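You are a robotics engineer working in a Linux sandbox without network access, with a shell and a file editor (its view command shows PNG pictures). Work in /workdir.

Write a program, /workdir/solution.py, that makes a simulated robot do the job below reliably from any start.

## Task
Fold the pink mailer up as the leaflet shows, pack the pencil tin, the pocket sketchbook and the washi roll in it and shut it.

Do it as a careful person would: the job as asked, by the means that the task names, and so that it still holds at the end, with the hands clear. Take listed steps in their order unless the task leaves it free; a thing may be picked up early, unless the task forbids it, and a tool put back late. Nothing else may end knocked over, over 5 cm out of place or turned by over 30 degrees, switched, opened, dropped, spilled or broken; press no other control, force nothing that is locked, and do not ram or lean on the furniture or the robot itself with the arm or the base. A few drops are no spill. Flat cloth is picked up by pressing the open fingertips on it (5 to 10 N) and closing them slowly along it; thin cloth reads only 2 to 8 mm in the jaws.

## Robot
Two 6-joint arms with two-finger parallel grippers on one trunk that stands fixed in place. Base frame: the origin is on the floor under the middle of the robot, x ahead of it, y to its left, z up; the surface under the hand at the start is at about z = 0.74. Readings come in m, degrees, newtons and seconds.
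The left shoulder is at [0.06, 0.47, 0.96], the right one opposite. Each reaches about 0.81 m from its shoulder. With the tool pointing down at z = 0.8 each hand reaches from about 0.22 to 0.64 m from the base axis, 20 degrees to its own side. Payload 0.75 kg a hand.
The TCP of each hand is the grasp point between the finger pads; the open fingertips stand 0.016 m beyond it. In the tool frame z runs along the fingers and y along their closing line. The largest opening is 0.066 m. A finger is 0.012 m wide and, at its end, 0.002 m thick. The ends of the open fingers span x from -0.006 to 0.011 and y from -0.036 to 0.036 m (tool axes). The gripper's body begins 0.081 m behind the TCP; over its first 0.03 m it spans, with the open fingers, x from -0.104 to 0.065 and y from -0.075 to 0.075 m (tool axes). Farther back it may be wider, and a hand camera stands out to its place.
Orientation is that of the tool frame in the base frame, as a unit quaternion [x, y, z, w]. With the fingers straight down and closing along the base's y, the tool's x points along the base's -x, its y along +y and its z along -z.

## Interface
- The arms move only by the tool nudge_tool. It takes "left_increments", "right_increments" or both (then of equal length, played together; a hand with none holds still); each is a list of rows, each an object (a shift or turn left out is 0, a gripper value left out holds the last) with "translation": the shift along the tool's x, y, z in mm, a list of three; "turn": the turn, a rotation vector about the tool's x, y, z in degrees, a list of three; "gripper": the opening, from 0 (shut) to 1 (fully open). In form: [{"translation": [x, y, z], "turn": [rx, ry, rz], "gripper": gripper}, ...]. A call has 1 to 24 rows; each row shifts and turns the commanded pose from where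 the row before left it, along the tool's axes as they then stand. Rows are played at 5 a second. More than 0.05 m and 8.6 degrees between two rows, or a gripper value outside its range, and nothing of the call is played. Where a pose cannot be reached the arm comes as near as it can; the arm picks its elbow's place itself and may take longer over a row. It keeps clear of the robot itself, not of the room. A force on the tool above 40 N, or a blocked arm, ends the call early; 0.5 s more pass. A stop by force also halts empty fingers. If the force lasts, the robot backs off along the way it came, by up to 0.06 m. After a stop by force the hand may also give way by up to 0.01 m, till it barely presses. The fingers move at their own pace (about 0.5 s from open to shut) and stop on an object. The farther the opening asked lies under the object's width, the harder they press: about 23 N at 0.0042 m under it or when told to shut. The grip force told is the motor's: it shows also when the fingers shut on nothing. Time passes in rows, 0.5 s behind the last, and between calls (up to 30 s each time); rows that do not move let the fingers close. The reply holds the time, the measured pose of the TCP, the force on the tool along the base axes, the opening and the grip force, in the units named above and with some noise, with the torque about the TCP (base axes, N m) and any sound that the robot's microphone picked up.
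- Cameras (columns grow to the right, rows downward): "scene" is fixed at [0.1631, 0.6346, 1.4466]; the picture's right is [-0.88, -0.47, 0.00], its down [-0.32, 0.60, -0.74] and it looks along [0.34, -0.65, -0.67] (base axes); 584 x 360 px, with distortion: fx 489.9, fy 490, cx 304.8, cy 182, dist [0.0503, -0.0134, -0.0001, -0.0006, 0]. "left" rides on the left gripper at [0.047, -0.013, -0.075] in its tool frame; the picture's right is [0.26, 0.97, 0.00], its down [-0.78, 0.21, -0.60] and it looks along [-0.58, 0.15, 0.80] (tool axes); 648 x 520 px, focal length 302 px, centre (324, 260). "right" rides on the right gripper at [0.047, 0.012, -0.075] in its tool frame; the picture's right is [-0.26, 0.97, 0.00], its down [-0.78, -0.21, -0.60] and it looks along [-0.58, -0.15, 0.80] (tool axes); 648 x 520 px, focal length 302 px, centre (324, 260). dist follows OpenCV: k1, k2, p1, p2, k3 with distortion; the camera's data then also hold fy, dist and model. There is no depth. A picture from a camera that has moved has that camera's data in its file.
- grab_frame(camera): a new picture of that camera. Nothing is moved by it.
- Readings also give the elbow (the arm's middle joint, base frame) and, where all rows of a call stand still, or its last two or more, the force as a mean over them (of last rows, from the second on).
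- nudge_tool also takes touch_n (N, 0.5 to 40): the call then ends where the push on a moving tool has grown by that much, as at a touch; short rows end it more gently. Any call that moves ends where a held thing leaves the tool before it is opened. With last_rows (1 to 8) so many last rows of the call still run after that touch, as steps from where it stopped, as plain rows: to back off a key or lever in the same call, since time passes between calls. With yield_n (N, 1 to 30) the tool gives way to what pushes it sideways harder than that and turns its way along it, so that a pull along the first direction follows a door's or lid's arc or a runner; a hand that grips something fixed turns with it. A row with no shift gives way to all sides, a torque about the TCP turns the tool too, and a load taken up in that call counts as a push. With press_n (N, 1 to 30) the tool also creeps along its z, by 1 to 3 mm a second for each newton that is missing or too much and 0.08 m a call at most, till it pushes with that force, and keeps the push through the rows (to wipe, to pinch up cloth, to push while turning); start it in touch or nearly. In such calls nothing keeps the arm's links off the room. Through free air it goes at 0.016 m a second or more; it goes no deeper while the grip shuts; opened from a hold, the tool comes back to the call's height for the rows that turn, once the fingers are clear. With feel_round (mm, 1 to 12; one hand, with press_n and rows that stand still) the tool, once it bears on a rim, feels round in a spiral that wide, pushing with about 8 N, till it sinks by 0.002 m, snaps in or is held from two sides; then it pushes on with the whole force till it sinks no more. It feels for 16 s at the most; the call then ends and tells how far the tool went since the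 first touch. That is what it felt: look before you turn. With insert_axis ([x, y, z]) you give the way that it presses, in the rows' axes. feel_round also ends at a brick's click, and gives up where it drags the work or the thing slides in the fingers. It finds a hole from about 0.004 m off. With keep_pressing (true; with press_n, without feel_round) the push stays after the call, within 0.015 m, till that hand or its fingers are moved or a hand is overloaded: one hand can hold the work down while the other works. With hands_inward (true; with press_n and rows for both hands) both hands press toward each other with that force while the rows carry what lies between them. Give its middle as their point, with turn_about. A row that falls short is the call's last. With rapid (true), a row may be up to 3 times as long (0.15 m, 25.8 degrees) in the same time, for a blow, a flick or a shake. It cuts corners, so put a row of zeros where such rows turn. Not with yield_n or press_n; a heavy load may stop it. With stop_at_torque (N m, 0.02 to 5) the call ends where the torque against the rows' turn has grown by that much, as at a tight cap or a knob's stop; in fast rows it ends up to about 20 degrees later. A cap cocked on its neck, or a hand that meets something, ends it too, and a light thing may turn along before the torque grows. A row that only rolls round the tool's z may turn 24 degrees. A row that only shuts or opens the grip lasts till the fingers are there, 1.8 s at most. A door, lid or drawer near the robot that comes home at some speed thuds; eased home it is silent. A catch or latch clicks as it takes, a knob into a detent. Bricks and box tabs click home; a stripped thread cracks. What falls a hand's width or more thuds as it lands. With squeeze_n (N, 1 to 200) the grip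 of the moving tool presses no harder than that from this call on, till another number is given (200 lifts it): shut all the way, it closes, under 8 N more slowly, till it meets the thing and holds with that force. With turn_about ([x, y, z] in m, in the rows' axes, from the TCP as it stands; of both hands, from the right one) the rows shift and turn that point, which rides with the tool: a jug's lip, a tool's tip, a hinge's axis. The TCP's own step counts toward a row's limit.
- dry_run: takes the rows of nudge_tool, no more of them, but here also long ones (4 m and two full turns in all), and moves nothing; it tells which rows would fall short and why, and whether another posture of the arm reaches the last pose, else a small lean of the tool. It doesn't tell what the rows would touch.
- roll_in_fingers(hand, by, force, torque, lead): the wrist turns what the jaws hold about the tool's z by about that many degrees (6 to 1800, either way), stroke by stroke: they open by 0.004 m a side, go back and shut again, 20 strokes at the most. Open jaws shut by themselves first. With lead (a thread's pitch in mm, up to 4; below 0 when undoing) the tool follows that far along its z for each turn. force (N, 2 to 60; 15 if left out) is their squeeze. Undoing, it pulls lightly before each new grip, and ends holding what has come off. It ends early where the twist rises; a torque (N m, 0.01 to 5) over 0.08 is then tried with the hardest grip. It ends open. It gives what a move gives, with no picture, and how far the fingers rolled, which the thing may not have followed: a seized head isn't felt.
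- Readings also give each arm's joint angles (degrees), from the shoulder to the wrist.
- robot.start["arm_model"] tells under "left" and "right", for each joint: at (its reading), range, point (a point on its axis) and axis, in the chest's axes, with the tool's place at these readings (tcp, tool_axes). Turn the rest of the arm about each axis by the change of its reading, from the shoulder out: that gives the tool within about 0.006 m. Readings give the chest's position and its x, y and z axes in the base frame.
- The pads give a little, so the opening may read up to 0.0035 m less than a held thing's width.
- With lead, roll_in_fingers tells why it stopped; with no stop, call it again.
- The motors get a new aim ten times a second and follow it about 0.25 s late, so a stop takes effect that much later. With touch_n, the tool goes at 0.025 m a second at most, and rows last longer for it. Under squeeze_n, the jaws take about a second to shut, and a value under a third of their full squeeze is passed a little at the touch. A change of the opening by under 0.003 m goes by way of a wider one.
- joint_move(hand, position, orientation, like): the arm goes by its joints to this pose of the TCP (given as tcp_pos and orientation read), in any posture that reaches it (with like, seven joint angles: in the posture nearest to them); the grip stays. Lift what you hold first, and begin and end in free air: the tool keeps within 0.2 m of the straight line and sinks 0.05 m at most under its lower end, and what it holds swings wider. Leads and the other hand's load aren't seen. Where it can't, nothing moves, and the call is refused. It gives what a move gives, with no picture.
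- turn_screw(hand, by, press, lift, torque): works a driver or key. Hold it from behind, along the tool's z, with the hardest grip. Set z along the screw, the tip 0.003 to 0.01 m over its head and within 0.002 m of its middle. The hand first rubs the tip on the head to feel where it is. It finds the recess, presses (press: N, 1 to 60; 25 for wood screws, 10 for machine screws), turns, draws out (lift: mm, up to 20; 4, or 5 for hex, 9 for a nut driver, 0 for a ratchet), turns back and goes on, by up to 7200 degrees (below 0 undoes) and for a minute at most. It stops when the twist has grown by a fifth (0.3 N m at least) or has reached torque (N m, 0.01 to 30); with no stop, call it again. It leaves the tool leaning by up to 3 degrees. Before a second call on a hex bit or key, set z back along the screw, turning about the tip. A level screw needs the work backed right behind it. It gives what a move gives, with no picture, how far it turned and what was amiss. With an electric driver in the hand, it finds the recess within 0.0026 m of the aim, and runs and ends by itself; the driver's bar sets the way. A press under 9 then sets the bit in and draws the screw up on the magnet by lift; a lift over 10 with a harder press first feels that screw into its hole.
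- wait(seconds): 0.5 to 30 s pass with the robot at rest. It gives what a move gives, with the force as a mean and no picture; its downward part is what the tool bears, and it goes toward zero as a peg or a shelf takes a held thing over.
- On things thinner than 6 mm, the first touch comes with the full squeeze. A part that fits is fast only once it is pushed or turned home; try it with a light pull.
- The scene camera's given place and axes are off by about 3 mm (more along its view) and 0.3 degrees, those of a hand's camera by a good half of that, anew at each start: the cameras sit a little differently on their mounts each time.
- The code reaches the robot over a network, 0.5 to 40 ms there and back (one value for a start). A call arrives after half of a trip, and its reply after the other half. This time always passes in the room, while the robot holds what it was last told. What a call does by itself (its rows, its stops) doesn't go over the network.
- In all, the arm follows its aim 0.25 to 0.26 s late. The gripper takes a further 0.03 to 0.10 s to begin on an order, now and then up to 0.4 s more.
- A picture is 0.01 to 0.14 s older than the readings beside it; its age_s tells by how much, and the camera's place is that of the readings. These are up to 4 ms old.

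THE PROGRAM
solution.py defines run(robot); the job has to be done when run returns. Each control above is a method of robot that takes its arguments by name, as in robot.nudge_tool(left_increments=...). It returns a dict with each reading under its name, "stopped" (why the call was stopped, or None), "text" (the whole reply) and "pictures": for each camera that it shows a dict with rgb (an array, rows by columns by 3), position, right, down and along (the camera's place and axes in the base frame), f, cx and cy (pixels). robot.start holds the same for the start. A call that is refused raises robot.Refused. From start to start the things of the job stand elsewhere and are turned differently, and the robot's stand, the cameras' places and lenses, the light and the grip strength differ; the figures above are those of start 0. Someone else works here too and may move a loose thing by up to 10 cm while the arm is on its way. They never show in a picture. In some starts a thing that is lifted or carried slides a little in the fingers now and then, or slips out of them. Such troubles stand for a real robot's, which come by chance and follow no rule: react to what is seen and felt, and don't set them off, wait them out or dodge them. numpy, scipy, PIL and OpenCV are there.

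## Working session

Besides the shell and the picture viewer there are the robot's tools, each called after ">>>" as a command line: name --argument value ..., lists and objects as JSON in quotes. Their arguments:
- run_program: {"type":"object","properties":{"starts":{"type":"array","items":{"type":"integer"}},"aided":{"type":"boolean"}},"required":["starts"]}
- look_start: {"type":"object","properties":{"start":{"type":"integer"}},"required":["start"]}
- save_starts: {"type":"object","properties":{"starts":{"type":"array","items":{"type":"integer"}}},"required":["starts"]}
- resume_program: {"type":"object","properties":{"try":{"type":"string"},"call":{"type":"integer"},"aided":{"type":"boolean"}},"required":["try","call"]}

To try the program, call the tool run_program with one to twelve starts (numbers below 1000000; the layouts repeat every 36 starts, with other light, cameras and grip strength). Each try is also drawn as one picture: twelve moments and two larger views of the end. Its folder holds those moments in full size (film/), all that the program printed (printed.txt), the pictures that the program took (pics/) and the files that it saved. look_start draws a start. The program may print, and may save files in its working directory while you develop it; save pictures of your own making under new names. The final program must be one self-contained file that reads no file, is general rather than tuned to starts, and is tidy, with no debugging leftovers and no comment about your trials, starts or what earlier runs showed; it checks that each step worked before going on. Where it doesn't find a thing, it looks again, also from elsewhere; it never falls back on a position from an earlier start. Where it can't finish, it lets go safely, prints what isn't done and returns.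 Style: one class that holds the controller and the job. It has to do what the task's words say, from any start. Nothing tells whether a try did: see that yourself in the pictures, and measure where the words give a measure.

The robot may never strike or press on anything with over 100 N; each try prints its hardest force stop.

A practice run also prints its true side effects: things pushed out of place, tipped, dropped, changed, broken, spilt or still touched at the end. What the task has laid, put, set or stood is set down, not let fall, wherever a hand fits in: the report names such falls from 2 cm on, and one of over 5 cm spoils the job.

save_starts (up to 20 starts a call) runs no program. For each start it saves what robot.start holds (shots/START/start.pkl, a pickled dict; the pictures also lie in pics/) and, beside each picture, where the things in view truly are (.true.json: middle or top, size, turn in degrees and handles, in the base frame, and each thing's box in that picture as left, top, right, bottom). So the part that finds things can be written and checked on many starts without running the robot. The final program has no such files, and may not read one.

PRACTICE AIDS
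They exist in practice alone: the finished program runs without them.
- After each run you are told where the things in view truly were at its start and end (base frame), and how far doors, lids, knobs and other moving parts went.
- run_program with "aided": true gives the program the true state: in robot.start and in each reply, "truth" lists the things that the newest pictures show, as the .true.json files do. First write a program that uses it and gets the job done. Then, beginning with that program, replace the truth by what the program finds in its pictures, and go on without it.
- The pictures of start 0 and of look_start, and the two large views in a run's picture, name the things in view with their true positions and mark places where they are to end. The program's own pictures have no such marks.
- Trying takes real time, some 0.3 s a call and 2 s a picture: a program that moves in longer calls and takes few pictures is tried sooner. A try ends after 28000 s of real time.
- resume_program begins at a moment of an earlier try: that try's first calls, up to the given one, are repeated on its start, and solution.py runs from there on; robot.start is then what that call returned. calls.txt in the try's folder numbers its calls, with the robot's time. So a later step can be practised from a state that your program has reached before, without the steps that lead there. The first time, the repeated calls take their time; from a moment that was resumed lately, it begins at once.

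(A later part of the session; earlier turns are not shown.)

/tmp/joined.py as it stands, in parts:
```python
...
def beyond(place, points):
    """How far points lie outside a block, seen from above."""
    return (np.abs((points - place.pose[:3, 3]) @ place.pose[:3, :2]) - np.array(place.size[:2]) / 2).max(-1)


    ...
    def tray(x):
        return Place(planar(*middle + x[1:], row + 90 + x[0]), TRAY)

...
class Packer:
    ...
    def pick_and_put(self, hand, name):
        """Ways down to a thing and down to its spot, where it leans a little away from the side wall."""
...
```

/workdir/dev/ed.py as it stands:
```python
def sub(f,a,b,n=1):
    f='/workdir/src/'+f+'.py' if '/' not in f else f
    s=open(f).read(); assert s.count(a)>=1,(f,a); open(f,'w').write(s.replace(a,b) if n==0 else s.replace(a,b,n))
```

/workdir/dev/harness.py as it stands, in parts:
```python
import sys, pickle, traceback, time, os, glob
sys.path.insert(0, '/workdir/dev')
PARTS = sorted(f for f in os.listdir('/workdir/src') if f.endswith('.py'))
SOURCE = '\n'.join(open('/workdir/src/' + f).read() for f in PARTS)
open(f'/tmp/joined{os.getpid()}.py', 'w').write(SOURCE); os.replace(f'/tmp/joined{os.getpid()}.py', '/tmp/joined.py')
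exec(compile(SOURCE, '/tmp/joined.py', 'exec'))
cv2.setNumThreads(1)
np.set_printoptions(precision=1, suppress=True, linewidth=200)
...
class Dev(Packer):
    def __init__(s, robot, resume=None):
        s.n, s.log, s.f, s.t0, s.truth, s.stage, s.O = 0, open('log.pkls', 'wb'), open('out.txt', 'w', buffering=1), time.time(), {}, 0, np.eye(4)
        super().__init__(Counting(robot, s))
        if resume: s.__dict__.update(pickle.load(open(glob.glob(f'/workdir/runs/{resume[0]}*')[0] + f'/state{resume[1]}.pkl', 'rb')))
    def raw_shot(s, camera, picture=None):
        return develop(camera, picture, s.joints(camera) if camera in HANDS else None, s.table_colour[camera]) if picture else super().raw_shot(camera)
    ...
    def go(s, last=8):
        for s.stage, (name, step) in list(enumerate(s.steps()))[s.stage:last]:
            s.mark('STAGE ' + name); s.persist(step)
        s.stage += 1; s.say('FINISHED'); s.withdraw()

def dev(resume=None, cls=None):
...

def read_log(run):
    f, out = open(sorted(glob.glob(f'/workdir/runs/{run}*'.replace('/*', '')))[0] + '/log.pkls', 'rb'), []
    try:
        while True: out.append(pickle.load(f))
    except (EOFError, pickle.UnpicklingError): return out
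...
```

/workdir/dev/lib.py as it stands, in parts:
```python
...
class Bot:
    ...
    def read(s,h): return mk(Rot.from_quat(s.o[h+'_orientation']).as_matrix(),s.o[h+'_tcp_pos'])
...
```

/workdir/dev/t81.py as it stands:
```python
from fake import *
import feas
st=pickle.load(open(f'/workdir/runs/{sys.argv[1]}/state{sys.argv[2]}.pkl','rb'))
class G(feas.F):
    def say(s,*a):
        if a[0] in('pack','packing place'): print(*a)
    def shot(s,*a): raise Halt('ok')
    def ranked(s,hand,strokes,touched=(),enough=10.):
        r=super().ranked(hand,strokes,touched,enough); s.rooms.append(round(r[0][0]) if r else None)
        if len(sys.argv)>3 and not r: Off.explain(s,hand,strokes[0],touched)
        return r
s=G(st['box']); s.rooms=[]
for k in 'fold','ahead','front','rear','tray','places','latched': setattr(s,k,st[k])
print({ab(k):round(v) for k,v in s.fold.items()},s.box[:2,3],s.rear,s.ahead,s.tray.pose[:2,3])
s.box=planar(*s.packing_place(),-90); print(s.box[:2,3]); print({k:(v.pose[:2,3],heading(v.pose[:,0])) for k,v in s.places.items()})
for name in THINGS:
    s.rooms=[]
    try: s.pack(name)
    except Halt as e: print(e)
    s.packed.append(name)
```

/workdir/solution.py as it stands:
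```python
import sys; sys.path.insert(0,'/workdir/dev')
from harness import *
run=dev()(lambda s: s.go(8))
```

```bash
cd /workdir; cat src/b_sight.py
```

```text
    # ------------------------------------------------------------ seeing

    def raw_shot(self, camera):
        picture = self.robot.grab_frame(camera=camera)['pictures'][camera]
        return develop(camera, picture, self.joints(camera) if camera in HANDS else None, self.table_colour[camera])

    def calibrated(self, shot):
        arm = self.correction(shot.camera, shot.joints, self.offsets[shot.camera]) if shot.camera in HANDS else np.eye(4)
        return shot._replace(pose=arm @ shot.pose @ self.mount[shot.camera])

    def shot(self, camera):
        return self.calibrated(self.raw_shot(camera))

    def viewpoints(self, hand, targets, azimuths, tilts, distances):
        """Free poses, in the order given, in which the hand's camera sees a target beyond the fingers, and their joint angles."""
        eye = self.eye[hand]
        ray = aim(eye[:3, :3] @ [0, -.42, 1], Y)
        poses = []
        for target, tilt, distance, azimuth, roll in itertools.product(targets, tilts, distances, azimuths, range(0, 360, 45)):
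            R = aim(pointing(azimuth, tilt), spin(Z, roll) @ Y) @ ray.T
            poses.append(frame(R, target - pointing(azimuth, tilt) * distance - R @ eye[:3, 3]))
        poses = np.array(poses)
        poses = poses[self.reach(hand, poses, OPEN) > 7]
        return poses, inverse(hand, self.box @ poses)

    def view(self, hand, target, azimuths, tilts, distances):
        """Takes the hand's camera to where it sees a point of the box frame."""
        poses, q = self.viewpoints(hand, [target], azimuths, tilts, distances)
        cloud = thinned(self.obstacles(), 14)
        if self.holding:
            cloud = np.r_[cloud, self.arm_points(self.holding, self.here(self.holding))]
        effort = np.abs(q - self.joints(hand)).max(1) + np.abs(q[:, 5]) / 3 + np.arange(len(q))
        for pose in poses[effort.argsort()]:
            if hand_distance(pose, OPEN, cloud) > 22:
                w = Way(pose, OPEN, np.zeros(3), {})
                self.make_way(hand, [w])
                return self.travel(hand, w)
        self.travel(hand, self.parked(hand))

    def find_mailer(self):
        for aside in None, 0, -120:
            if aside is not None:
                for hand in HANDS:
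                    self.travel(hand, shifted(self.parked(hand), Y * aside * -SIDE[hand]))
            shots = list(map(self.raw_shot, CAMERAS))
            self.eye = {shot.camera: inv(self.reading(shot.camera)) @ shot.pose for shot in shots[1:]}
            share, box = find_blank(shots)
            if share > .7:
                self.box = box
                self.rear = apply(box, EDGE_POINT)[:, 0].max()
                return
        raise Halt('the flat mailer was not found')

    def measure(self, camera):
        """A picture of the flat blank, and the camera's true pose from it if the blank's edges fit."""
        shot, still = self.raw_shot(camera), np.full(len(CREASES), 1e-3)
        seen, _ = fit_outline([shot], self.box, self.fold, np.r_[5, 25, 25, still * 0])
        fit = fit_edges([shot._replace(pose=self.box @ inv(seen) @ shot.pose)], self.box, self.fold,
                        np.r_[still[:3], still, [4] * 3, [25] * 3], (24, 16, 10, 6, 4, 3, 3)[3 * (camera == 'scene'):])
        agree, in_view = sum(fit.found.values())
        self.say('measure', camera, agree, in_view)
        if agree < max(70, .7 * in_view):
            return []
        around = sample(shot.colour, project(fit.shots[0], apply(self.box, EDGE_POINT + EDGE_OUT * 30))[None])[0]
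        around = around[norm(around * [.2, 1, 1], axis=1) < .16]
        table = np.median(around, 0) * .7 if len(around) > 20 else np.zeros(3)
        self.table_colour[camera] += table
        spread = inv(fit.information[-6:, -6:]) + np.diag([.03] * 3 + [.2] * 3) ** 2
        return [(shot._replace(colour=shot.colour - table), fit.shots[0].pose, np.linalg.cholesky(inv(spread)).T)]

    def calibrate(self):
        """Looks at the flat blank from several postures and finds the errors of the joints' readings and of the cameras' places."""
        views = []
        for hand in HANDS:
            self.travel(OTHER[hand], self.parked(OTHER[hand]))
            targets = [np.array([x, y, 0]) for x, y in ((0, 40), (-70, 0), (70, 0), (0, 130))]
            poses, q = self.viewpoints(hand, targets, range(0, 360, 40), (15, 32), (250, 300))
            scaled, good = q / [25, 25, 30, 50, 25, 120], 0
            novelty = 2 - norm(scaled - np.median(scaled, 0), axis=1)
            for number in range(8):
                best = novelty.argmax()
                novelty = np.minimum(novelty if number else np.inf, norm(scaled - scaled[best], axis=1))
                self.travel(hand, Way(poses[best], OPEN, np.zeros(3), {}))
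                views += self.measure(hand)
                if sum(shot.camera == hand for shot, *_ in views) == 4:
                    break
            else:
                raise Halt(f'the {hand} camera does not see the mailer')
            self.travel(hand, self.parked(hand))
        views += self.measure('scene')
        start = self.box
        spreads = np.r_[[1.2, .3, .3, 2, 2, 2] * 2, .3, .3, .3, 3, 3, 5, [.17, .17, .17, 1.5, 1.5, 2] * 2, 5, 30, 30]

        def misfit(x):
            values = x * spreads
            self.offsets = dict(zip(HANDS, values[:12].reshape(2, 6)))
            self.mount = {camera: nudged(np.eye(4), step) for camera, step in zip(CAMERAS, values[12:30].reshape(3, 6))}
            self.box = nudged(start, np.r_[0, 0, values[30:], 0])
            poses = [start @ inv(self.box) @ self.calibrated(shot).pose for shot, *_ in views]
            return np.concatenate([x] + [weight @ np.r_[rotvec(seen[:3, :3] @ T[:3, :3].T), seen[:3, 3] - T[:3, 3]]
                                         for T, (_, seen, weight) in zip(poses, views)])

        before = dict(self.offsets)
        chi = misfit(least_squares(misfit, np.zeros(len(spreads)), loss='soft_l1', f_scale=3, ftol=1e-4).x)
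        self.say('calibrated', (chi ** 2).sum(), len(chi), *self.offsets.values())
        for hand in HANDS:
            self.goal[hand] = forward(hand, inverse(hand, self.goal[hand]) + self.offsets[hand] - before[hand])
        return [self.calibrated(shot) for shot, *_ in views]

    def survey(self, shots):
        """Finds the table's edge, the things and their tray; the leaflet stands somewhere behind the blank."""
        self.ahead, self.front = find_table_edge(shots, self.box[:3, 3])
        self.rear = (apply(self.box, EDGE_POINT) @ self.ahead).max() + 10
        for name in THINGS:
            shots.append(self.find(name, shots))
        self.tray = find_tray(shots[-3:], np.array([place.pose[:2, 3] for place in self.places.values()]))

    def floor(self, point):
        """The height of what a thing at this point lies on."""
        if beyond(Place(self.box, (150, 100)), point) < 0:
            return TABLE + CARD
        return TABLE + TRAY_FLOOR * (not self.tray or beyond(self.tray, point) < 8)

    def find(self, name, shots=(), hand='left'):
        """Finds a thing from straight above; it is sought where other pictures show its colour, then all over the table."""
        hints = sorted((find_thing(shot, name, self.floor) for shot in [*shots, self.shot('scene')]), key=lambda pair: pair[0])
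        places = [self.places.get(name), hints[0][0] < 25 and hints[0][1], self.tray or next(iter(self.places.values()), None)]
        points, tried = [place.pose[:3, 3] for place in places if place], []
        points += [np.array([x, y, TABLE]) for y in (250, 60, -130, 420) for x in (450, 280, 620)]
        while points:
            point = points.pop(0)
            before = sum(norm((point - other)[:2]) < 45 for other in tried)
            if before < 3:
                tried.append(point)
                self.view(hand, apply(inv(self.box), point), np.arange(0, 360, 90) + 45 + 30 * before, (6, 18, 30), (230, 280, 190))
                shot = self.shot(hand)
                misfit, place = find_thing(shot, name, self.floor)
                self.say('find', name, misfit, place and place.pose[:3, 3], place and place.size)
                if misfit < 10 + 3 * before and norm(place.pose[:2, 3] - point[:2]) < 45:
                    self.places[name] = place
                    return shot
                if misfit < 40:
                    points.insert(0, place.pose[:3, 3])
        raise Halt(f'the {name} was not found')

    def look(self, *moved):
        """Measures where the mailer is and how far its creases are folded; the moved ones may be far off."""
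        fixed = [f'{side} {part}' for side in self.latched for part in SIDE_WALL]
        for azimuths, doubt in ((25, 0, 50), 0), ((-20, 60, -45), 0), ((25, 0, 50), 8), ((60, -20, -45), 24):
            creases = np.array([.3 if name in fixed else doubt + (16 if name in moved else 1.5 if abs(self.fold[name]) < 3 else 4) for name in CREASES])
            for hand in HANDS:
                if hand != self.holding:
                    self.view(hand, np.array([0, 25, 40]), [90 + SIDE[hand] * (90 - a) for a in azimuths], (35, 44, 53, 25), (310, 360, 420))
            shots = list(map(self.shot, CAMERAS))
            play = [[.05] * 3 + [.3] * 3 if camera == 'scene' else [.4] * 3 + [2] * 3 if camera == self.holding else [.15] * 3 + [.7] * 3
                    for camera in CAMERAS]
            spreads = np.r_[3, 8, 8, creases, np.ravel(play)]
            for far in False, True:
                box, fold = fit_outline(shots, self.box, self.fold, np.r_[4, 10, 10, creases * (creases > 3)], far)
                fit = fit_edges(shots, box, fold, spreads, (8, 6, 4, 3, 3))
                for name in moved:
                    if fit.found[name] @ [1, -.7] < 0:
                        others = [fit_edges(shots, fit.box, {**fit.fold, name: a}, spreads, (8, 5, 3, 3))
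                                  for a in np.arange(0, self.fold[name] + doubt * 3 + 25, 15)]
                        fit = max([fit] + others, key=lambda fit: sum(fit.found.values()) @ [1, -.5])
                agree, in_view = sum(fit.found.values())
                self.checked(fit, moved)
                if agree > max(100, .6 * in_view):
                    self.box, self.fold = fit.box, fit.fold
                    return
            self.box = box
        raise Halt('the mailer is not seen as it should be')
```

```bash
cd /workdir; ls shots/15 shots/15/pics; python - <<'E'
import json,glob
for n in range(36):
    T={}
    for f in glob.glob(f'/workdir/shots/{n}/**/*.true.json',recursive=True):
        d=json.load(open(f)); d=d if isinstance(d,list) else d.get('things',d)
        for t in d: T[t['name']]=t
    ks=[k for k in T if not k.startswith('pink mailer ')]
    if n==0: print(ks)
    print(n,' '.join(f"{k.split()[-1][:6]}({T[k]['centre'][0]*1000:.0f},{T[k]['centre'][1]*1000:.0f},{T[k].get('yaw',0):.0f})" for k in ks if 'centre' in T[k] and k.split()[-1] in('mailer','tin','leaflet','tray','stand')))
E
```

```text
shots/15:
pics
start.pkl
truth.pkl

shots/15/pics:
000_left.json
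000_left.png
000_left.true.json
000_right.json
000_right.png
000_right.true.json
000_scene.json
000_scene.png
000_scene.true.json
['pink mailer', 'pencil tin', 'pocket sketchbook', 'washi roll']
0 mailer(427,-77,24) tin(665,287,-90)
1 mailer(330,-150,0) tin(477,149,103)
2 mailer(369,-168,-103) tin(519,169,-86)
3 mailer(305,-163,-70) tin(482,173,-85)
4 mailer(360,-175,-110) tin(518,135,-82)
5 mailer(380,-73,-27) tin(374,299,90)
6 mailer(388,-164,-89) tin(583,158,-88)
7 mailer(356,-80,-108) tin(502,269,-90)
8 mailer(281,-206,-77) tin(470,108,-94)
9 mailer(312,-127,-60) tin(448,179,-86)
10 mailer(341,-171,-69) tin(520,216,5)
11 mailer(365,-278,-105) tin(528,69,-90)
12 mailer(282,-120,-103) tin(495,200,-91)
13 mailer(396,-133,-8) tin(355,244,93)
14 mailer(250,24,-96) tin(542,284,-79)
15 mailer(382,-197,-13) tin(634,117,-93)
16 mailer(319,-87,-69) tin(479,208,-89)
17 mailer(393,-242,-23) tin(465,153,-82) leafle(717,-287,-91)
18 mailer(346,-83,-115) tin(544,196,-96)
19 mailer(334,-223,-118) tin(541,110,-89)
20 mailer(368,-80,-75) tin(601,235,-80)
21 mailer(365,-230,-89) tin(504,137,-81)
22 mailer(297,-231,-93) tin(458,115,-85)
23 mailer(336,-58,-105) tin(536,289,-80)
24 mailer(364,-157,-98) tin(374,178,96)
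25 mailer(337,-49,-84) tin(524,239,-85)
26 mailer(430,-200,0) tin(418,148,91)
27 mailer(386,-171,-79) tin(547,177,-83)
28 mailer(377,11,-45) tin(223,372,46)
29 mailer(366,-65,-102) tin(520,273,-90)
30 mailer(401,-107,-120) tin(546,220,-90)
31 mailer(286,-97,-115) tin(472,226,-87)
32 mailer(318,-171,-95) tin(459,113,-91)
33 mailer(419,-182,-94) tin(609,120,-88)
34 mailer(287,-213,-117) tin(435,126,-83) leafle(688,-222,-102)
35 mailer(303,-90,-113) tin(479,216,-85)
```

View /workdir/shots/15/pics/000_scene.png

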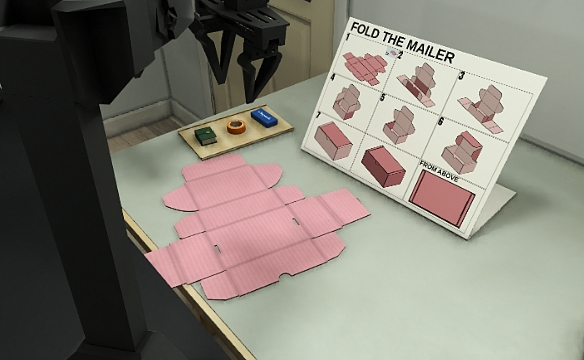

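```bash
cd /workdir; python - <<'E'
import cv2,numpy as np
ns=[0,4,6,8,10,11,14,19,21,22,33,20]
ims=[cv2.imread(f'shots/{n}/pics/000_scene.png') for n in ns]
ims=[cv2.putText(cv2.resize(i,(467,288)),str(n),(5,25),0,.9,(0,255,255),2) for i,n in zip(ims,ns)]
cv2.imwrite('view/a.png',np.vstack([np.hstack(ims[i:i+3]) for i in range(0,12,3)]))
E
```

```text
(no output)
```

View /workdir/view/a.png

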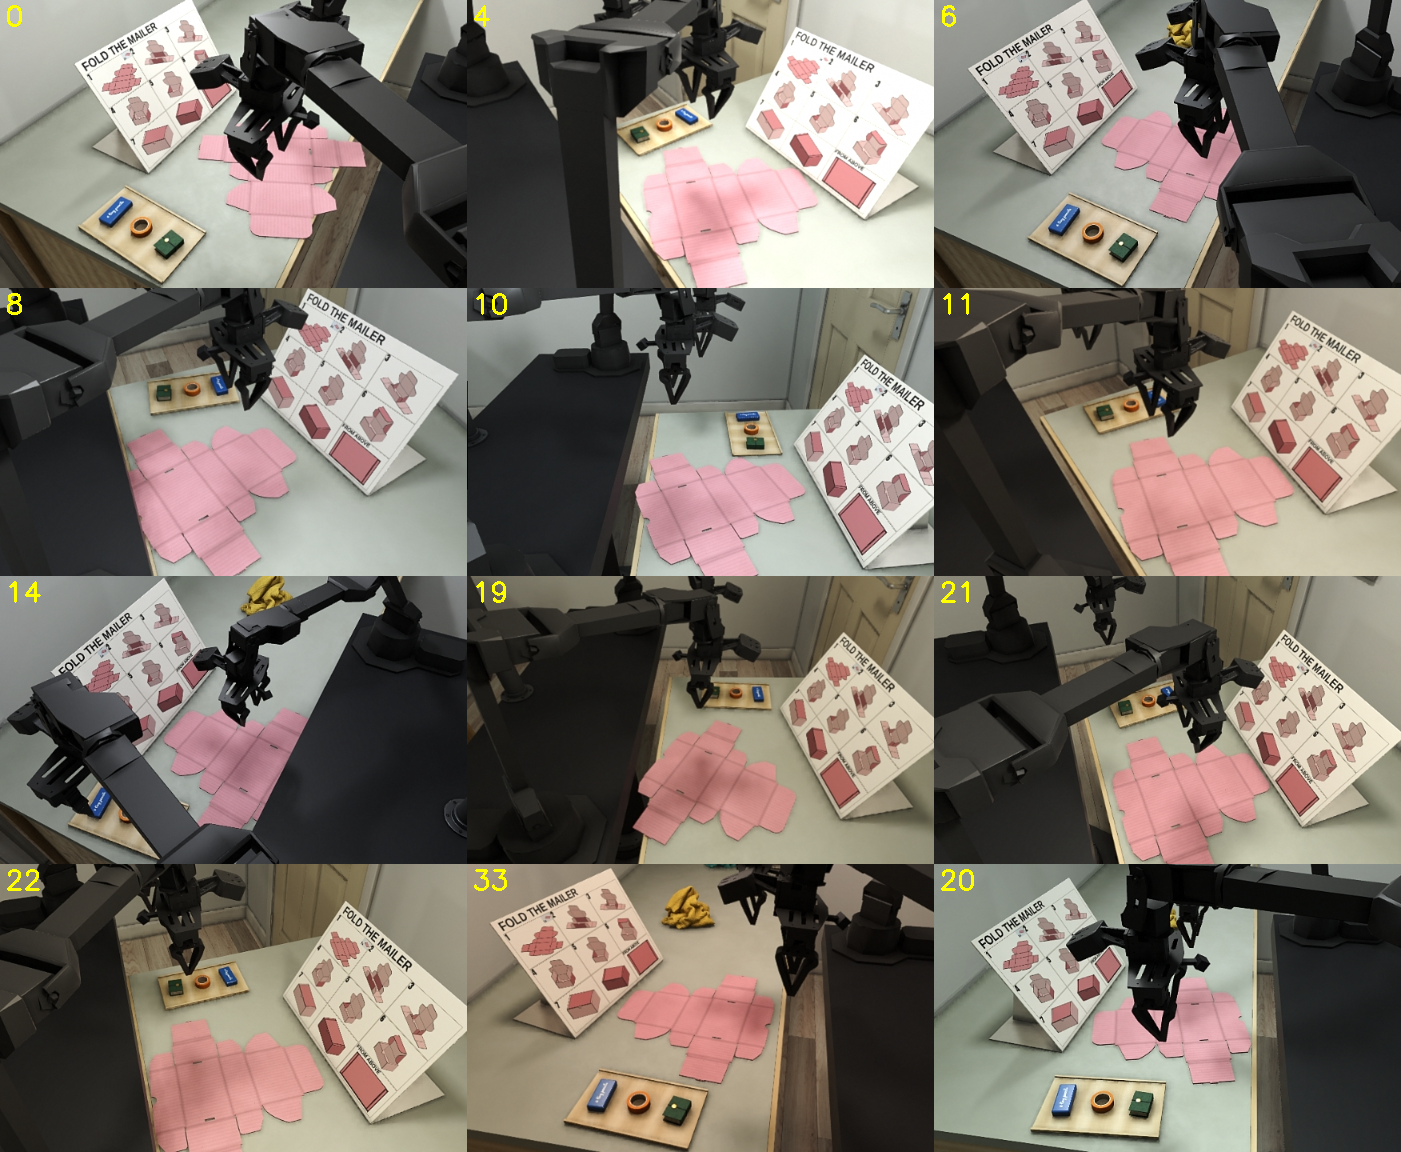

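```bash
cd /workdir/dev; python - <<'E'
from ed import sub
sub('b_motion','''anywhere behind the blank's first place, but not on the tray."""''','''anywhere behind the blank's first place, up to the tray."""''')
sub('b_motion','''np.maximum(room, 15 - beyond(self.tray, points))''','''np.maximum(room, 65 - beyond(self.tray, points - 50 * np.cross(Z, self.ahead)))''')
sub('d_steps','''            rated.append((min([self.pick_and_put('left', name)[0] for name in THINGS if name not in self.packed], default=6), *self.box[:2, 3]))
            if rated[-1][0] > 1.5:''','''            rooms = [self.pick_and_put('left', name)[0] for name in THINGS if name not in self.packed]
            rated.append((sum(min(0, room - 1.5) for room in rooms), *self.box[:2, 3]))
            if not rated[-1][0]:''')
sub('d_steps','''        return max(rated)[1:]''','''        return max(rated, key=lambda rating: rating[0])[1:]''')
E
time python t81.py 120_start15 497
```

```text
{'FW': 83, 'BW': 82, 'L': -53, 'TF': 0, 'LFE': 90, 'LBE': 90, 'LLW': 0, 'LOW': 90, 'LWT': 86, 'LIW': 94, 'RFE': 90, 'RBE': 90, 'RLW': 20, 'ROW': 90, 'RWT': 86, 'RIW': 94} [336.7  -3. ] 603.182143014207 [1. 0. 0.] [551.8 128.8]
packing place [ -12.2  340.     0.    -3.9  340.   -45.    -3.9  295.   -30.    -3.9  295.   -70.    -3.9  285.   -70.   -48.6  295.  -105.   -54.9  285.  -110.   -64.5  285.  -150. ]
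[340. -45.]
{'pencil tin': (array([626. , 118.6]), np.float64(177.1220703125)), 'pocket sketchbook': (array([473.9, 138.6]), np.float64(76.79216003417969)), 'washi roll': (array([551.3, 128. ]), np.float64(44.33582305908204))}
pack pencil tin -2.4456069525452104 [ 51.   18.4 -84. ] [-14.7  34.2 -92.8]
ok
pack pocket sketchbook 4.333333333333333 [ 11.4  48.7 -86.6] [ 10.2  34.2 -93.4]
ok
pack washi roll 6.0 [ 12.4  12.1 -98.5] [ 10.7  17.4 -97.9]
ok
real	0m7.093s
user	0m6.914s
sys	0m0.111s
```

```bash
cd /workdir/dev; cat > solo.py <<'E'
import os
src='\n'.join(open('/workdir/src/'+f).read() for f in sorted(os.listdir('/workdir/src')) if f.endswith('.py'))
h=open('/workdir/dev/harness.py').read()
h=h[h.index('cv2.setNumThreads'):h.index('def read_log')]
h=h.replace("        if resume: s.__dict__.update(pickle.load(open(glob.glob(f'/workdir/runs/{resume[0]}*')[0] + f'/state{resume[1]}.pkl', 'rb')))\n",'')
out=src+'\nimport sys, pickle, traceback, time, os\n'+h+'run=dev()(lambda s: s.go(8))\n'
compile(out,'s','exec'); open('/workdir/solution.py','w').write(out); print(len(out.splitlines()))
E
python solo.py; grep -a "MARK end" ../runs/120_start*/out.txt; df -h /workdir | tail -1; head -30 ../src/a_geom.py
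```

```text
2026
../runs/120_start0/out.txt:611 MARK end 1283s cpu72 rss374
../runs/120_start1/out.txt:400 MARK end 961s cpu66 rss347
../runs/120_start13/out.txt:603 MARK end 1339s cpu62 rss392
../runs/120_start14/out.txt:636 MARK end 1428s cpu105 rss346
../runs/120_start15/out.txt:675 MARK end 1342s cpu83 rss392
../runs/120_start19/out.txt:586 MARK end 1359s cpu58 rss352
../runs/120_start20/out.txt:656 MARK end 1443s cpu60 rss342
../runs/120_start22/out.txt:686 MARK end 1424s cpu61 rss336
../runs/120_start3/out.txt:698 MARK end 1460s cpu72 rss381
../runs/120_start4/out.txt:568 MARK end 1319s cpu56 rss397
../runs/120_start5/out.txt:642 MARK end 1366s cpu61 rss375
../runs/120_start7/out.txt:541 MARK end 1201s cpu91 rss383
/dev/vda        252G  8.7G   73G  11% /
"""Folds the roll-end mailer, packs it and shuts it. Lengths are in mm, angles in degrees, forces in N.

Box frame: origin under the middle of the base, x to the right side wall, y to the lid, z up.
"""
import contextlib
import functools
import itertools
import re
from collections import namedtuple

import cv2
import numpy as np
from scipy.optimize import least_squares
from scipy.spatial import ConvexHull
from scipy.spatial.transform import Rotation

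inv, norm = np.linalg.inv, np.linalg.norm
X, Y, Z = np.eye(3)
Halt = RuntimeError

# ---------------------------------------------------------------- the robot

HANDS = ('left', 'right')
OTHER = {'left': 'right', 'right': 'left'}
SIDE = {'left': -1, 'right': 1}
SHOULDER = {'left': np.array([60., 470, 960]), 'right': np.array([60., -470, 960])}
SENSE = {'left': np.array([-1., 1, 1, -1, 1, -1]), 'right': np.ones(6)}
UPPER_ARM, BEND, FOREARM, HAND = np.hypot(300, 60), np.arctan2(60, 300), 300., 199.7
LIMITS = np.array([[-170, -100, 36, -168, 14, -166], [170, 68, 172, 168, 121, 166]], float)
DEAD_BAND = np.array([.1, .81, .39, .14, .15, .17])
```

>>> run_program --starts '[2,6,8,9,10,11,12,16,17,18,28,33]' --aided true

```text
start 2: the program crashed; ended at 101 s after 40 calls; force stops 0; side effects: none; picture: runs/121_start2/film.png
truly, at the start (base frame, m): pink mailer middle [0.369, -0.168, 0.741], turned -103.0 degrees; pencil tin middle [0.519, 0.169, 0.754], turned -86.0 degrees; pink mailer inside top [0.373, -0.169, 0.743], turned -103.0 degrees; pocket sketchbook middle [0.365, 0.172, 0.754], turned -7.0 degrees; washi roll middle [0.443, 0.17, 0.754], turned -91.0 degrees; pink mailer back wall middle [0.45, -0.186, 0.741], turned to -0.0 degrees (shut 90.0, open 0.0); pink mailer left outer wall middle [0.395, -0.056, 0.741], turned to -0.0 degrees (shut 90.0, open 0.0); order board middle [0.443, 0.17, 0.745], turned -91.0 degrees; pink mailer left back ear middle [0.471, -0.086, 0.741], turned to 0.0 degrees (shut 90.0, open 0.0); pink mailer front wall middle [0.289, -0.149, 0.741], turned to 0.0 degrees (shut 90.0, open 0.0); pink mailer left wall top middle [0.402, -0.022, 0.741], turned to -0.0 degrees (shut 90.0, open 0.0);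 pink mailer left front ear middle [0.312, -0.05, 0.741], turned to -0.0 degrees (shut 90.0, open 0.0); pink mailer right outer wall middle [0.344, -0.28, 0.741], turned to -0.0 degrees (shut 90.0, open 0.0); pink mailer right back ear middle [0.426, -0.286, 0.741], turned to 0.0 degrees (shut 90.0, open 0.0); pink mailer left inner wall middle [0.41, 0.011, 0.741], turned to -0.0 degrees (shut 90.0, open 0.0); pink mailer lid middle [0.529, -0.204, 0.741], turned to -0.0 degrees (shut 90.0, open 0.0)
truly, at the end (base frame, m): pink mailer middle [0.369, -0.168, 0.741], turned -103.0 degrees; pencil tin middle [0.519, 0.169, 0.754], turned -86.0 degrees; pink mailer inside top [0.373, -0.169, 0.743], turned -103.0 degrees; pocket sketchbook middle [0.365, 0.172, 0.754], turned -7.0 degrees; washi roll middle [0.443, 0.17, 0.754], turned -91.0 degrees; order board middle [0.443, 0.17, 0.745], turned -91.0 degrees; pink mailer left inner wall middle [0.41, 0.011, 0.741], turned to -0.0 degrees (shut 90.0, open 0.0); pink mailer right wall top middle [0.336, -0.314, 0.741], turned to -0.0 degrees (shut 90.0, open 0.0); pink mailer right inner wall middle [0.328, -0.347, 0.741], turned to -0.0 degrees (shut 90.0, open 0.0); pink mailer right outer wall middle [0.344, -0.28, 0.741], turned to -0.0 degrees (shut 90.0, open 0.0); pink mailer left wall top middle [0.402, -0.022, 0.741], turned to -0.0 degrees (shut 90.0, open 0.0); pink mailer right front ear middle [0.267, -0.25, 0.741], turned to -0.0 degrees (shut 90.0, open 0.0); pink mailer right back ear middle [0.426, -0.286, 0.741], turned to 0.0 degrees (shut 90.0, open 0.0); pink mailer left outer wall middle [0.395, -0.056, 0.741], turned to -0.0 degrees (shut 90.0, open 0.0); pink mailer left back ear middle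 [0.471, -0.086, 0.741], turned to 0.0 degrees (shut 90.0, open 0.0); pink mailer right lid wing middle [0.508, -0.297, 0.741], turned to 0.0 degrees (shut 90.0, open 0.0)
truly, parts that move: pink mailer back wall turns from 90 (shut) to 0 (open) degrees: -0 at the start, -0 to -0 on the way, -0 at the end; pink mailer left outer wall turns from 90 (shut) to 0 (open) degrees: -0 at the start, -0 to -0 on the way, -0 at the end; pink mailer left back ear turns from 90 (shut) to 0 (open) degrees: 0 at the start, 0 to 0 on the way, 0 at the end; pink mailer front wall turns from 90 (shut) to 0 (open) degrees: 0 at the start, 0 to 0 on the way, 0 at the end; pink mailer left wall top turns from 90 (shut) to 0 (open) degrees: -0 at the start, -0 to -0 on the way, -0 at the end; pink mailer left front ear turns from 90 (shut) to 0 (open) degrees: -0 at the start, -0 to -0 on the way, -0 at the end; pink mailer right outer wall turns from 90 (shut) to 0 (open) degrees: -0 at the start, -0 to -0 on the way, -0 at the end; pink mailer right back ear turns from 90 (shut) to 0 (open) degrees: 0 at the start, 0 to 0 on the way, 0 at the end
Traceback (most recent call last):
  File "solution.py", line 2022, in run
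    d.mark('end')
    ~~~~~~^^^^^^^
  File "solution.py", line 1990, in mark
    pickle.dump(s.state(), open(f'state{s.n}.pkl', 'wb')); s.say('MARK', name or '', f'{time.time() - s.t0:.0f}s cpu{time.process_time():.0f} rss{__import__("resource").getrusage(0).ru_maxrss >> 10}')
    ~~~~~~~~~~~^^^^^^^^^^^^^^^^^^^^^^^^^^^^^^^^^^^^^^^^^^
_pickle.PicklingError: Can't pickle <class '<run_path>.Place'>: import of module '<run_path>' failed

start 6: the program crashed; ended at 84 s after 38 calls; force stops 0; side effects: none; picture: runs/121_start6/film.png
truly, at the start (base frame, m): pink mailer middle [0.388, -0.164, 0.741], turned -89.0 degrees; pencil tin middle [0.583, 0.158, 0.754], turned -88.0 degrees; pink mailer inside top [0.392, -0.164, 0.743], turned -89.0 degrees; pocket sketchbook middle [0.429, 0.167, 0.754], turned -9.0 degrees; washi roll middle [0.507, 0.162, 0.754], turned -93.0 degrees; pink mailer front wall middle [0.306, -0.166, 0.741], turned to 0.0 degrees (shut 90.0, open 0.0); pink mailer right outer wall middle [0.391, -0.279, 0.741], turned to -0.0 degrees (shut 90.0, open 0.0); pink mailer back wall middle [0.472, -0.163, 0.741], turned to -0.0 degrees (shut 90.0, open 0.0); pink mailer right front ear middle [0.309, -0.268, 0.741], turned to -0.0 degrees (shut 90.0, open 0.0); pink mailer right back ear middle [0.472, -0.266, 0.741], turned to 0.0 degrees (shut 90.0, open 0.0); pink mailer left outer wall middle [0.386, -0.049, 0.741], turned to -0.0 degrees (shut 90.0, open 0.0); pink mailer right wall top middle [0.391, -0.314, 0.741], turned to -0.0 degrees (shut 90.0, open 0.0); pink mailer left front ear middle [0.305, -0.063, 0.741], turned to -0.0 degrees (shut 90.0, open 0.0); pink mailer left back ear middle [0.468, -0.06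, 0.741], turned to 0.0 degrees (shut 90.0, open 0.0); pink mailer right inner wall middle [0.392, -0.348, 0.741], turned to -0.0 degrees (shut 90.0, open 0.0); pink mailer left wall top middle [0.386, -0.015, 0.741], turned to -0.0 degrees (shut 90.0, open 0.0)
truly, at the end (base frame, m): pink mailer middle [0.388, -0.164, 0.741], turned -89.0 degrees; pencil tin middle [0.583, 0.158, 0.754], turned -88.0 degrees; pink mailer inside top [0.392, -0.164, 0.743], turned -89.0 degrees; washi roll middle [0.507, 0.162, 0.754], turned -93.0 degrees; order board middle [0.507, 0.162, 0.745], turned -93.0 degrees; pink mailer right wall top middle [0.391, -0.314, 0.741], turned to -0.0 degrees (shut 90.0, open 0.0); pink mailer right inner wall middle [0.392, -0.348, 0.741], turned to -0.0 degrees (shut 90.0, open 0.0); pink mailer right front ear middle [0.309, -0.268, 0.741], turned to -0.0 degrees (shut 90.0, open 0.0); pink mailer right outer wall middle [0.391, -0.279, 0.741], turned to -0.0 degrees (shut 90.0, open 0.0); pink mailer left inner wall middle [0.385, 0.019, 0.741], turned to -0.0 degrees (shut 90.0, open 0.0); pink mailer left lid wing middle [0.551, -0.066, 0.741], turned to 0.0 degrees (shut 90.0, open 0.0); pink mailer left back ear middle [0.468, -0.06, 0.741], turned to 0.0 degrees (shut 90.0, open 0.0); pink mailer left wall top middle [0.386, -0.015, 0.741], turned to -0.0 degrees (shut 90.0, open 0.0); pink mailer right back ear middle [0.472, -0.266, 0.741], turned to 0.0 degrees (shut 90.0, open 0.0); pink mailer front wall middle [0.306, -0.166, 0.741], turned to 0.0 degrees (shut 90.0, open 0.0); pink mailer left outer wall middle [0.386, -0.049, 0.741], turned to -0.0 degrees (shut 90.0, open 0.0)
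truly, parts that move: pink mailer front wall turns from 90 (shut) to 0 (open) degrees: 0 at the start, 0 to 0 on the way, 0 at the end; pink mailer right outer wall turns from 90 (shut) to 0 (open) degrees: -0 at the start, -0 to -0 on the way, -0 at the end; pink mailer back wall turns from 90 (shut) to 0 (open) degrees: -0 at the start, -0 to -0 on the way, -0 at the end; pink mailer right front ear turns from 90 (shut) to 0 (open) degrees: -0 at the start, -0 to -0 on the way, -0 at the end; pink mailer right back ear turns from 90 (shut) to 0 (open) degrees: 0 at the start, 0 to 0 on the way, 0 at the end; pink mailer left outer wall turns from 90 (shut) to 0 (open) degrees: -0 at the start, -0 to -0 on the way, -0 at the end; pink mailer right wall top turns from 90 (shut) to 0 (open) degrees: -0 at the start, -0 to -0 on the way, -0 at the end; pink mailer left front ear turns from 90 (shut) to 0 (open) degrees: -0 at the start, -0 to -0 on the way, -0 at the end
Traceback (most recent call last):
  File "solution.py", line 2022, in run
    d.mark('end')
    ~~~~~~^^^^^^^
  File "solution.py", line 1990, in mark
    pickle.dump(s.state(), open(f'state{s.n}.pkl', 'wb')); s.say('MARK', name or '', f'{time.time() - s.t0:.0f}s cpu{time.process_time():.0f} rss{__import__("resource").getrusage(0).ru_maxrss >> 10}')
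    ~~~~~~~~~~~^^^^^^^^^^^^^^^^^^^^^^^^^^^^^^^^^^^^^^^^^^
_pickle.PicklingError: Can't pickle <class '<run_path>.Place'>: import of module '<run_path>' failed

start 8: the program crashed; ended at 82 s after 35 calls; force stops 0; side effects: none; picture: runs/121_start8/film.png
truly, at the start (base frame, m): pink mailer middle [0.281, -0.206, 0.741], turned -77.0 degrees; pencil tin middle [0.47, 0.108, 0.754], turned -94.0 degrees; pink mailer inside top [0.284, -0.205, 0.743], turned -77.0 degrees; pocket sketchbook middle [0.318, 0.134, 0.754], turned -15.0 degrees; washi roll middle [0.395, 0.121, 0.754], turned -99.0 degrees; order board middle [0.395, 0.121, 0.745], turned -99.0 degrees; pink mailer right back ear middle [0.383, -0.287, 0.741], turned to 0.0 degrees (shut 90.0, open 0.0); pink mailer back wall middle [0.362, -0.187, 0.741], turned to -0.0 degrees (shut 90.0, open 0.0); pink mailer right lid wing middle [0.462, -0.261, 0.741], turned to 0.0 degrees (shut 90.0, open 0.0); pink mailer lid middle [0.441, -0.168, 0.741], turned to -0.0 degrees (shut 90.0, open 0.0); pink mailer left inner wall middle [0.239, -0.027, 0.741], turned to -0.0 degrees (shut 90.0, open 0.0); pink mailer right outer wall middle [0.307, -0.318, 0.741], turned to -0.0 degrees (shut 90.0, open 0.0); pink mailer right wall top middle [0.315, -0.352, 0.741], turned to -0.0 degrees (shut 90.0, open 0.0); pink mailer left wall top middle [0.247, -0.06, 0.741], turned to -0.0 degrees (shut 90.0, open 0.0); pink mailer left back ear middle [0.337, -0.087, 0.741], turned to 0.0 degrees (shut 90.0, open 0.0); pink mailer left lid wing middle [0.419, -0.076, 0.741], turned to 0.0 degrees (shut 90.0, open 0.0)
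truly, at the end (base frame, m): pink mailer middle [0.281, -0.206, 0.741], turned -77.0 degrees; pencil tin middle [0.47, 0.108, 0.754], turned -94.0 degrees; pink mailer inside top [0.284, -0.205, 0.743], turned -77.0 degrees; pocket sketchbook middle [0.318, 0.134, 0.754], turned -15.0 degrees; washi roll middle [0.395, 0.121, 0.754], turned -99.0 degrees; order board middle [0.395, 0.121, 0.745], turned -99.0 degrees; pink mailer left lid wing middle [0.419, -0.076, 0.741], turned to 0.0 degrees (shut 90.0, open 0.0); pink mailer right wall top middle [0.315, -0.352, 0.741], turned to -0.0 degrees (shut 90.0, open 0.0); pink mailer right outer wall middle [0.307, -0.318, 0.741], turned to -0.0 degrees (shut 90.0, open 0.0); pink mailer right inner wall middle [0.322, -0.385, 0.741], turned to -0.0 degrees (shut 90.0, open 0.0); pink mailer right back ear middle [0.383, -0.287, 0.741], turned to 0.0 degrees (shut 90.0, open 0.0); pink mailer left back ear middle [0.337, -0.087, 0.741], turned to 0.0 degrees (shut 90.0, open 0.0); pink mailer right front ear middle [0.224, -0.324, 0.741], turned to -0.0 degrees (shut 90.0, open 0.0); pink mailer back wall middle [0.362, -0.187, 0.741], turned to -0.0 degrees (shut 90.0, open 0.0); pink mailer right lid wing middle [0.462, -0.261, 0.741], turned to 0.0 degrees (shut 90.0, open 0.0); pink mailer tuck flap middle [0.516, -0.151, 0.741], turned to -0.0 degrees (shut 90.0, open 0.0)
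truly, parts that move: pink mailer right back ear turns from 90 (shut) to 0 (open) degrees: 0 at the start, 0 to 0 on the way, 0 at the end; pink mailer back wall turns from 90 (shut) to 0 (open) degrees: -0 at the start, -0 to -0 on the way, -0 at the end; pink mailer right lid wing turns from 90 (shut) to 0 (open) degrees: 0 at the start, 0 to 0 on the way, 0 at the end; pink mailer lid turns from 90 (shut) to 0 (open) degrees: -0 at the start, -0 to -0 on the way, -0 at the end; pink mailer left inner wall turns from 90 (shut) to 0 (open) degrees: -0 at the start, -0 to -0 on the way, -0 at the end; pink mailer right outer wall turns from 90 (shut) to 0 (open) degrees: -0 at the start, -0 to -0 on the way, -0 at the end; pink mailer right wall top turns from 90 (shut) to 0 (open) degrees: -0 at the start, -0 to -0 on the way, -0 at the end; pink mailer left wall top turns from 90 (shut) to 0 (open) degrees: -0 at the start, -0 to -0 on the way, -0 at the end
Traceback (most recent call last):
  File "solution.py", line 2022, in run
    d.mark('end')
    ~~~~~~^^^^^^^
  File "solution.py", line 1990, in mark
    pickle.dump(s.state(), open(f'state{s.n}.pkl', 'wb')); s.say('MARK', name or '', f'{time.time() - s.t0:.0f}s cpu{time.process_time():.0f} rss{__import__("resource").getrusage(0).ru_maxrss >> 10}')
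    ~~~~~~~~~~~^^^^^^^^^^^^^^^^^^^^^^^^^^^^^^^^^^^^^^^^^^
_pickle.PicklingError: Can't pickle <class '<run_path>.Place'>: import of module '<run_path>' failed

start 9: the program crashed; ended at 90 s after 37 calls; force stops 0; side effects: none; picture: runs/121_start9/film.png
truly, at the start (base frame, m): pink mailer middle [0.312, -0.127, 0.741], turned -60.0 degrees; pencil tin middle [0.448, 0.179, 0.754], turned -86.0 degrees; pink mailer inside top [0.315, -0.125, 0.743], turned -60.0 degrees; pocket sketchbook middle [0.294, 0.182, 0.754], turned -7.0 degrees; washi roll middle [0.372, 0.181, 0.754], turned -91.0 degrees; order board middle [0.372, 0.181, 0.745], turned -91.0 degrees; pink mailer left outer wall middle [0.255, -0.027, 0.741], turned to -0.0 degrees (shut 90.0, open 0.0); pink mailer left lid wing middle [0.407, 0.038, 0.741], turned to 0.0 degrees (shut 90.0, open 0.0); pink mailer left wall top middle [0.237, 0.003, 0.741], turned to -0.0 degrees (shut 90.0, open 0.0); pink mailer left front ear middle [0.19, -0.079, 0.741], turned to -0.0 degrees (shut 90.0, open 0.0); pink mailer left back ear middle [0.332, 0.003, 0.741], turned to 0.0 degrees (shut 90.0, open 0.0); pink mailer front wall middle [0.24, -0.168, 0.741], turned to 0.0 degrees (shut 90.0, open 0.0); pink mailer back wall middle [0.384, -0.085, 0.741], turned to -0.0 degrees (shut 90.0, open 0.0); pink mailer left inner wall middle [0.22, 0.033, 0.741], turned to -0.0 degrees (shut 90.0, open 0.0); pink mailer right outer wall middle [0.369, -0.227, 0.741], turned to -0.0 degrees (shut 90.0, open 0.0); pink mailer lid middle [0.455, -0.045, 0.741], turned to -0.0 degrees (shut 90.0, open 0.0)
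truly, at the end (base frame, m): pink mailer middle [0.312, -0.127, 0.741], turned -60.0 degrees; pencil tin middle [0.448, 0.179, 0.754], turned -86.0 degrees; pink mailer inside top [0.315, -0.125, 0.743], turned -60.0 degrees; pocket sketchbook middle [0.294, 0.182, 0.754], turned -7.0 degrees; washi roll middle [0.372, 0.181, 0.754], turned -91.0 degrees; order board middle [0.372, 0.181, 0.745], turned -91.0 degrees; pink mailer left lid wing middle [0.407, 0.038, 0.741], turned to 0.0 degrees (shut 90.0, open 0.0); pink mailer tuck flap middle [0.522, -0.006, 0.741], turned to -0.0 degrees (shut 90.0, open 0.0); pink mailer left back ear middle [0.332, 0.003, 0.741], turned to 0.0 degrees (shut 90.0, open 0.0); pink mailer lid middle [0.455, -0.045, 0.741], turned to -0.0 degrees (shut 90.0, open 0.0); pink mailer right front ear middle [0.292, -0.256, 0.741], turned to -0.0 degrees (shut 90.0, open 0.0); pink mailer right inner wall middle [0.404, -0.286, 0.741], turned to -0.0 degrees (shut 90.0, open 0.0); pink mailer right wall top middle [0.387, -0.257, 0.741], turned to -0.0 degrees (shut 90.0, open 0.0); pink mailer right outer wall middle [0.369, -0.227, 0.741], turned to -0.0 degrees (shut 90.0, open 0.0); pink mailer back wall middle [0.384, -0.085, 0.741], turned to -0.0 degrees (shut 90.0, open 0.0); pink mailer left inner wall middle [0.22, 0.033, 0.741], turned to -0.0 degrees (shut 90.0, open 0.0)
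truly, parts that move: pink mailer left outer wall turns from 90 (shut) to 0 (open) degrees: -0 at the start, -0 to -0 on the way, -0 at the end; pink mailer left lid wing turns from 90 (shut) to 0 (open) degrees: 0 at the start, 0 to 0 on the way, 0 at the end; pink mailer left wall top turns from 90 (shut) to 0 (open) degrees: -0 at the start, -0 to -0 on the way, -0 at the end; pink mailer left front ear turns from 90 (shut) to 0 (open) degrees: -0 at the start, -0 to -0 on the way, -0 at the end; pink mailer left back ear turns from 90 (shut) to 0 (open) degrees: 0 at the start, 0 to 0 on the way, 0 at the end; pink mailer front wall turns from 90 (shut) to 0 (open) degrees: 0 at the start, 0 to 0 on the way, 0 at the end; pink mailer back wall turns from 90 (shut) to 0 (open) degrees: -0 at the start, -0 to -0 on the way, -0 at the end; pink mailer left inner wall turns from 90 (shut) to 0 (open) degrees: -0 at the start, -0 to -0 on the way, -0 at the end
Traceback (most recent call last):
  File "solution.py", line 2022, in run
    d.mark('end')
    ~~~~~~^^^^^^^
  File "solution.py", line 1990, in mark
    pickle.dump(s.state(), open(f'state{s.n}.pkl', 'wb')); s.say('MARK', name or '', f'{time.time() - s.t0:.0f}s cpu{time.process_time():.0f} rss{__import__("resource").getrusage(0).ru_maxrss >> 10}')
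    ~~~~~~~~~~~^^^^^^^^^^^^^^^^^^^^^^^^^^^^^^^^^^^^^^^^^^
_pickle.PicklingError: Can't pickle <class '<run_path>.Place'>: import of module '<run_path>' failed

start 10: the program crashed; ended at 72 s after 34 calls; force stops 0; side effects: none; picture: runs/121_start10/film.png
truly, at the start (base frame, m): pink mailer middle [0.341, -0.171, 0.741], turned -69.0 degrees; pencil tin middle [0.52, 0.216, 0.754], turned 5.0 degrees; pink mailer inside top [0.345, -0.17, 0.743], turned -69.0 degrees; pocket sketchbook middle [0.52, 0.062, 0.754], turned 84.0 degrees; washi roll middle [0.52, 0.14, 0.754], turned 0.0 degrees; order board middle [0.52, 0.14, 0.745], turned 0.0 degrees; pink mailer front wall middle [0.264, -0.2, 0.741], turned to 0.0 degrees (shut 90.0, open 0.0); pink mailer left outer wall middle [0.301, -0.064, 0.741], turned to -0.0 degrees (shut 90.0, open 0.0); pink mailer left front ear middle [0.229, -0.104, 0.741], turned to -0.0 degrees (shut 90.0, open 0.0); pink mailer back wall middle [0.419, -0.142, 0.741], turned to -0.0 degrees (shut 90.0, open 0.0); pink mailer left wall top middle [0.288, -0.031, 0.741], turned to -0.0 degrees (shut 90.0, open 0.0); pink mailer left back ear middle [0.381, -0.046, 0.741], turned to 0.0 degrees (shut 90.0, open 0.0); pink mailer right front ear middle [0.301, -0.296, 0.741], turned to -0.0 degrees (shut 90.0, open 0.0); pink mailer left inner wall middle [0.276, 0.001, 0.741], turned to -0.0 degrees (shut 90.0, open 0.0); pink mailer right outer wall middle [0.382, -0.279, 0.741], turned to -0.0 degrees (shut 90.0, open 0.0); pink mailer right back ear middle [0.454, -0.238, 0.741], turned to 0.0 degrees (shut 90.0, open 0.0)
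truly, at the end (base frame, m): pink mailer middle [0.341, -0.171, 0.741], turned -69.0 degrees; pencil tin middle [0.52, 0.216, 0.754], turned 5.0 degrees; pink mailer inside top [0.345, -0.17, 0.743], turned -69.0 degrees; pocket sketchbook middle [0.52, 0.062, 0.754], turned 84.0 degrees; washi roll middle [0.52, 0.14, 0.754], turned 0.0 degrees; order board middle [0.52, 0.14, 0.745], turned 0.0 degrees; pink mailer right front ear middle [0.301, -0.296, 0.741], turned to -0.0 degrees (shut 90.0, open 0.0); pink mailer right wall top middle [0.394, -0.311, 0.741], turned to -0.0 degrees (shut 90.0, open 0.0); pink mailer right outer wall middle [0.382, -0.279, 0.741], turned to -0.0 degrees (shut 90.0, open 0.0); pink mailer right inner wall middle [0.406, -0.343, 0.741], turned to -0.0 degrees (shut 90.0, open 0.0); pink mailer left lid wing middle [0.462, -0.024, 0.741], turned to 0.0 degrees (shut 90.0, open 0.0); pink mailer front wall middle [0.264, -0.2, 0.741], turned to 0.0 degrees (shut 90.0, open 0.0); pink mailer right back ear middle [0.454, -0.238, 0.741], turned to 0.0 degrees (shut 90.0, open 0.0); pink mailer back wall middle [0.419, -0.142, 0.741], turned to -0.0 degrees (shut 90.0, open 0.0); pink mailer left back ear middle [0.381, -0.046, 0.741], turned to 0.0 degrees (shut 90.0, open 0.0); pink mailer tuck flap middle [0.568, -0.086, 0.741], turned to -0.0 degrees (shut 90.0, open 0.0)
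truly, parts that move: pink mailer front wall turns from 90 (shut) to 0 (open) degrees: 0 at the start, 0 to 0 on the way, 0 at the end; pink mailer left outer wall turns from 90 (shut) to 0 (open) degrees: -0 at the start, -0 to -0 on the way, -0 at the end; pink mailer left front ear turns from 90 (shut) to 0 (open) degrees: -0 at the start, -0 to -0 on the way, -0 at the end; pink mailer back wall turns from 90 (shut) to 0 (open) degrees: -0 at the start, -0 to -0 on the way, -0 at the end; pink mailer left wall top turns from 90 (shut) to 0 (open) degrees: -0 at the start, -0 to -0 on the way, -0 at the end; pink mailer left back ear turns from 90 (shut) to 0 (open) degrees: 0 at the start, 0 to 0 on the way, 0 at the end; pink mailer right front ear turns from 90 (shut) to 0 (open) degrees: -0 at the start, -0 to -0 on the way, -0 at the end; pink mailer left inner wall turns from 90 (shut) to 0 (open) degrees: -0 at the start, -0 to -0 on the way, -0 at the end
Traceback (most recent call last):
  File "solution.py", line 2022, in run
    d.mark('end')
    ~~~~~~^^^^^^^
  File "solution.py", line 1990, in mark
    pickle.dump(s.state(), open(f'state{s.n}.pkl', 'wb')); s.say('MARK', name or '', f'{time.time() - s.t0:.0f}s cpu{time.process_time():.0f} rss{__import__("resource").getrusage(0).ru_maxrss >> 10}')
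    ~~~~~~~~~~~^^^^^^^^^^^^^^^^^^^^^^^^^^^^^^^^^^^^^^^^^^
_pickle.PicklingError: Can't pickle <class '<run_path>.Place'>: import of module '<run_path>' failed

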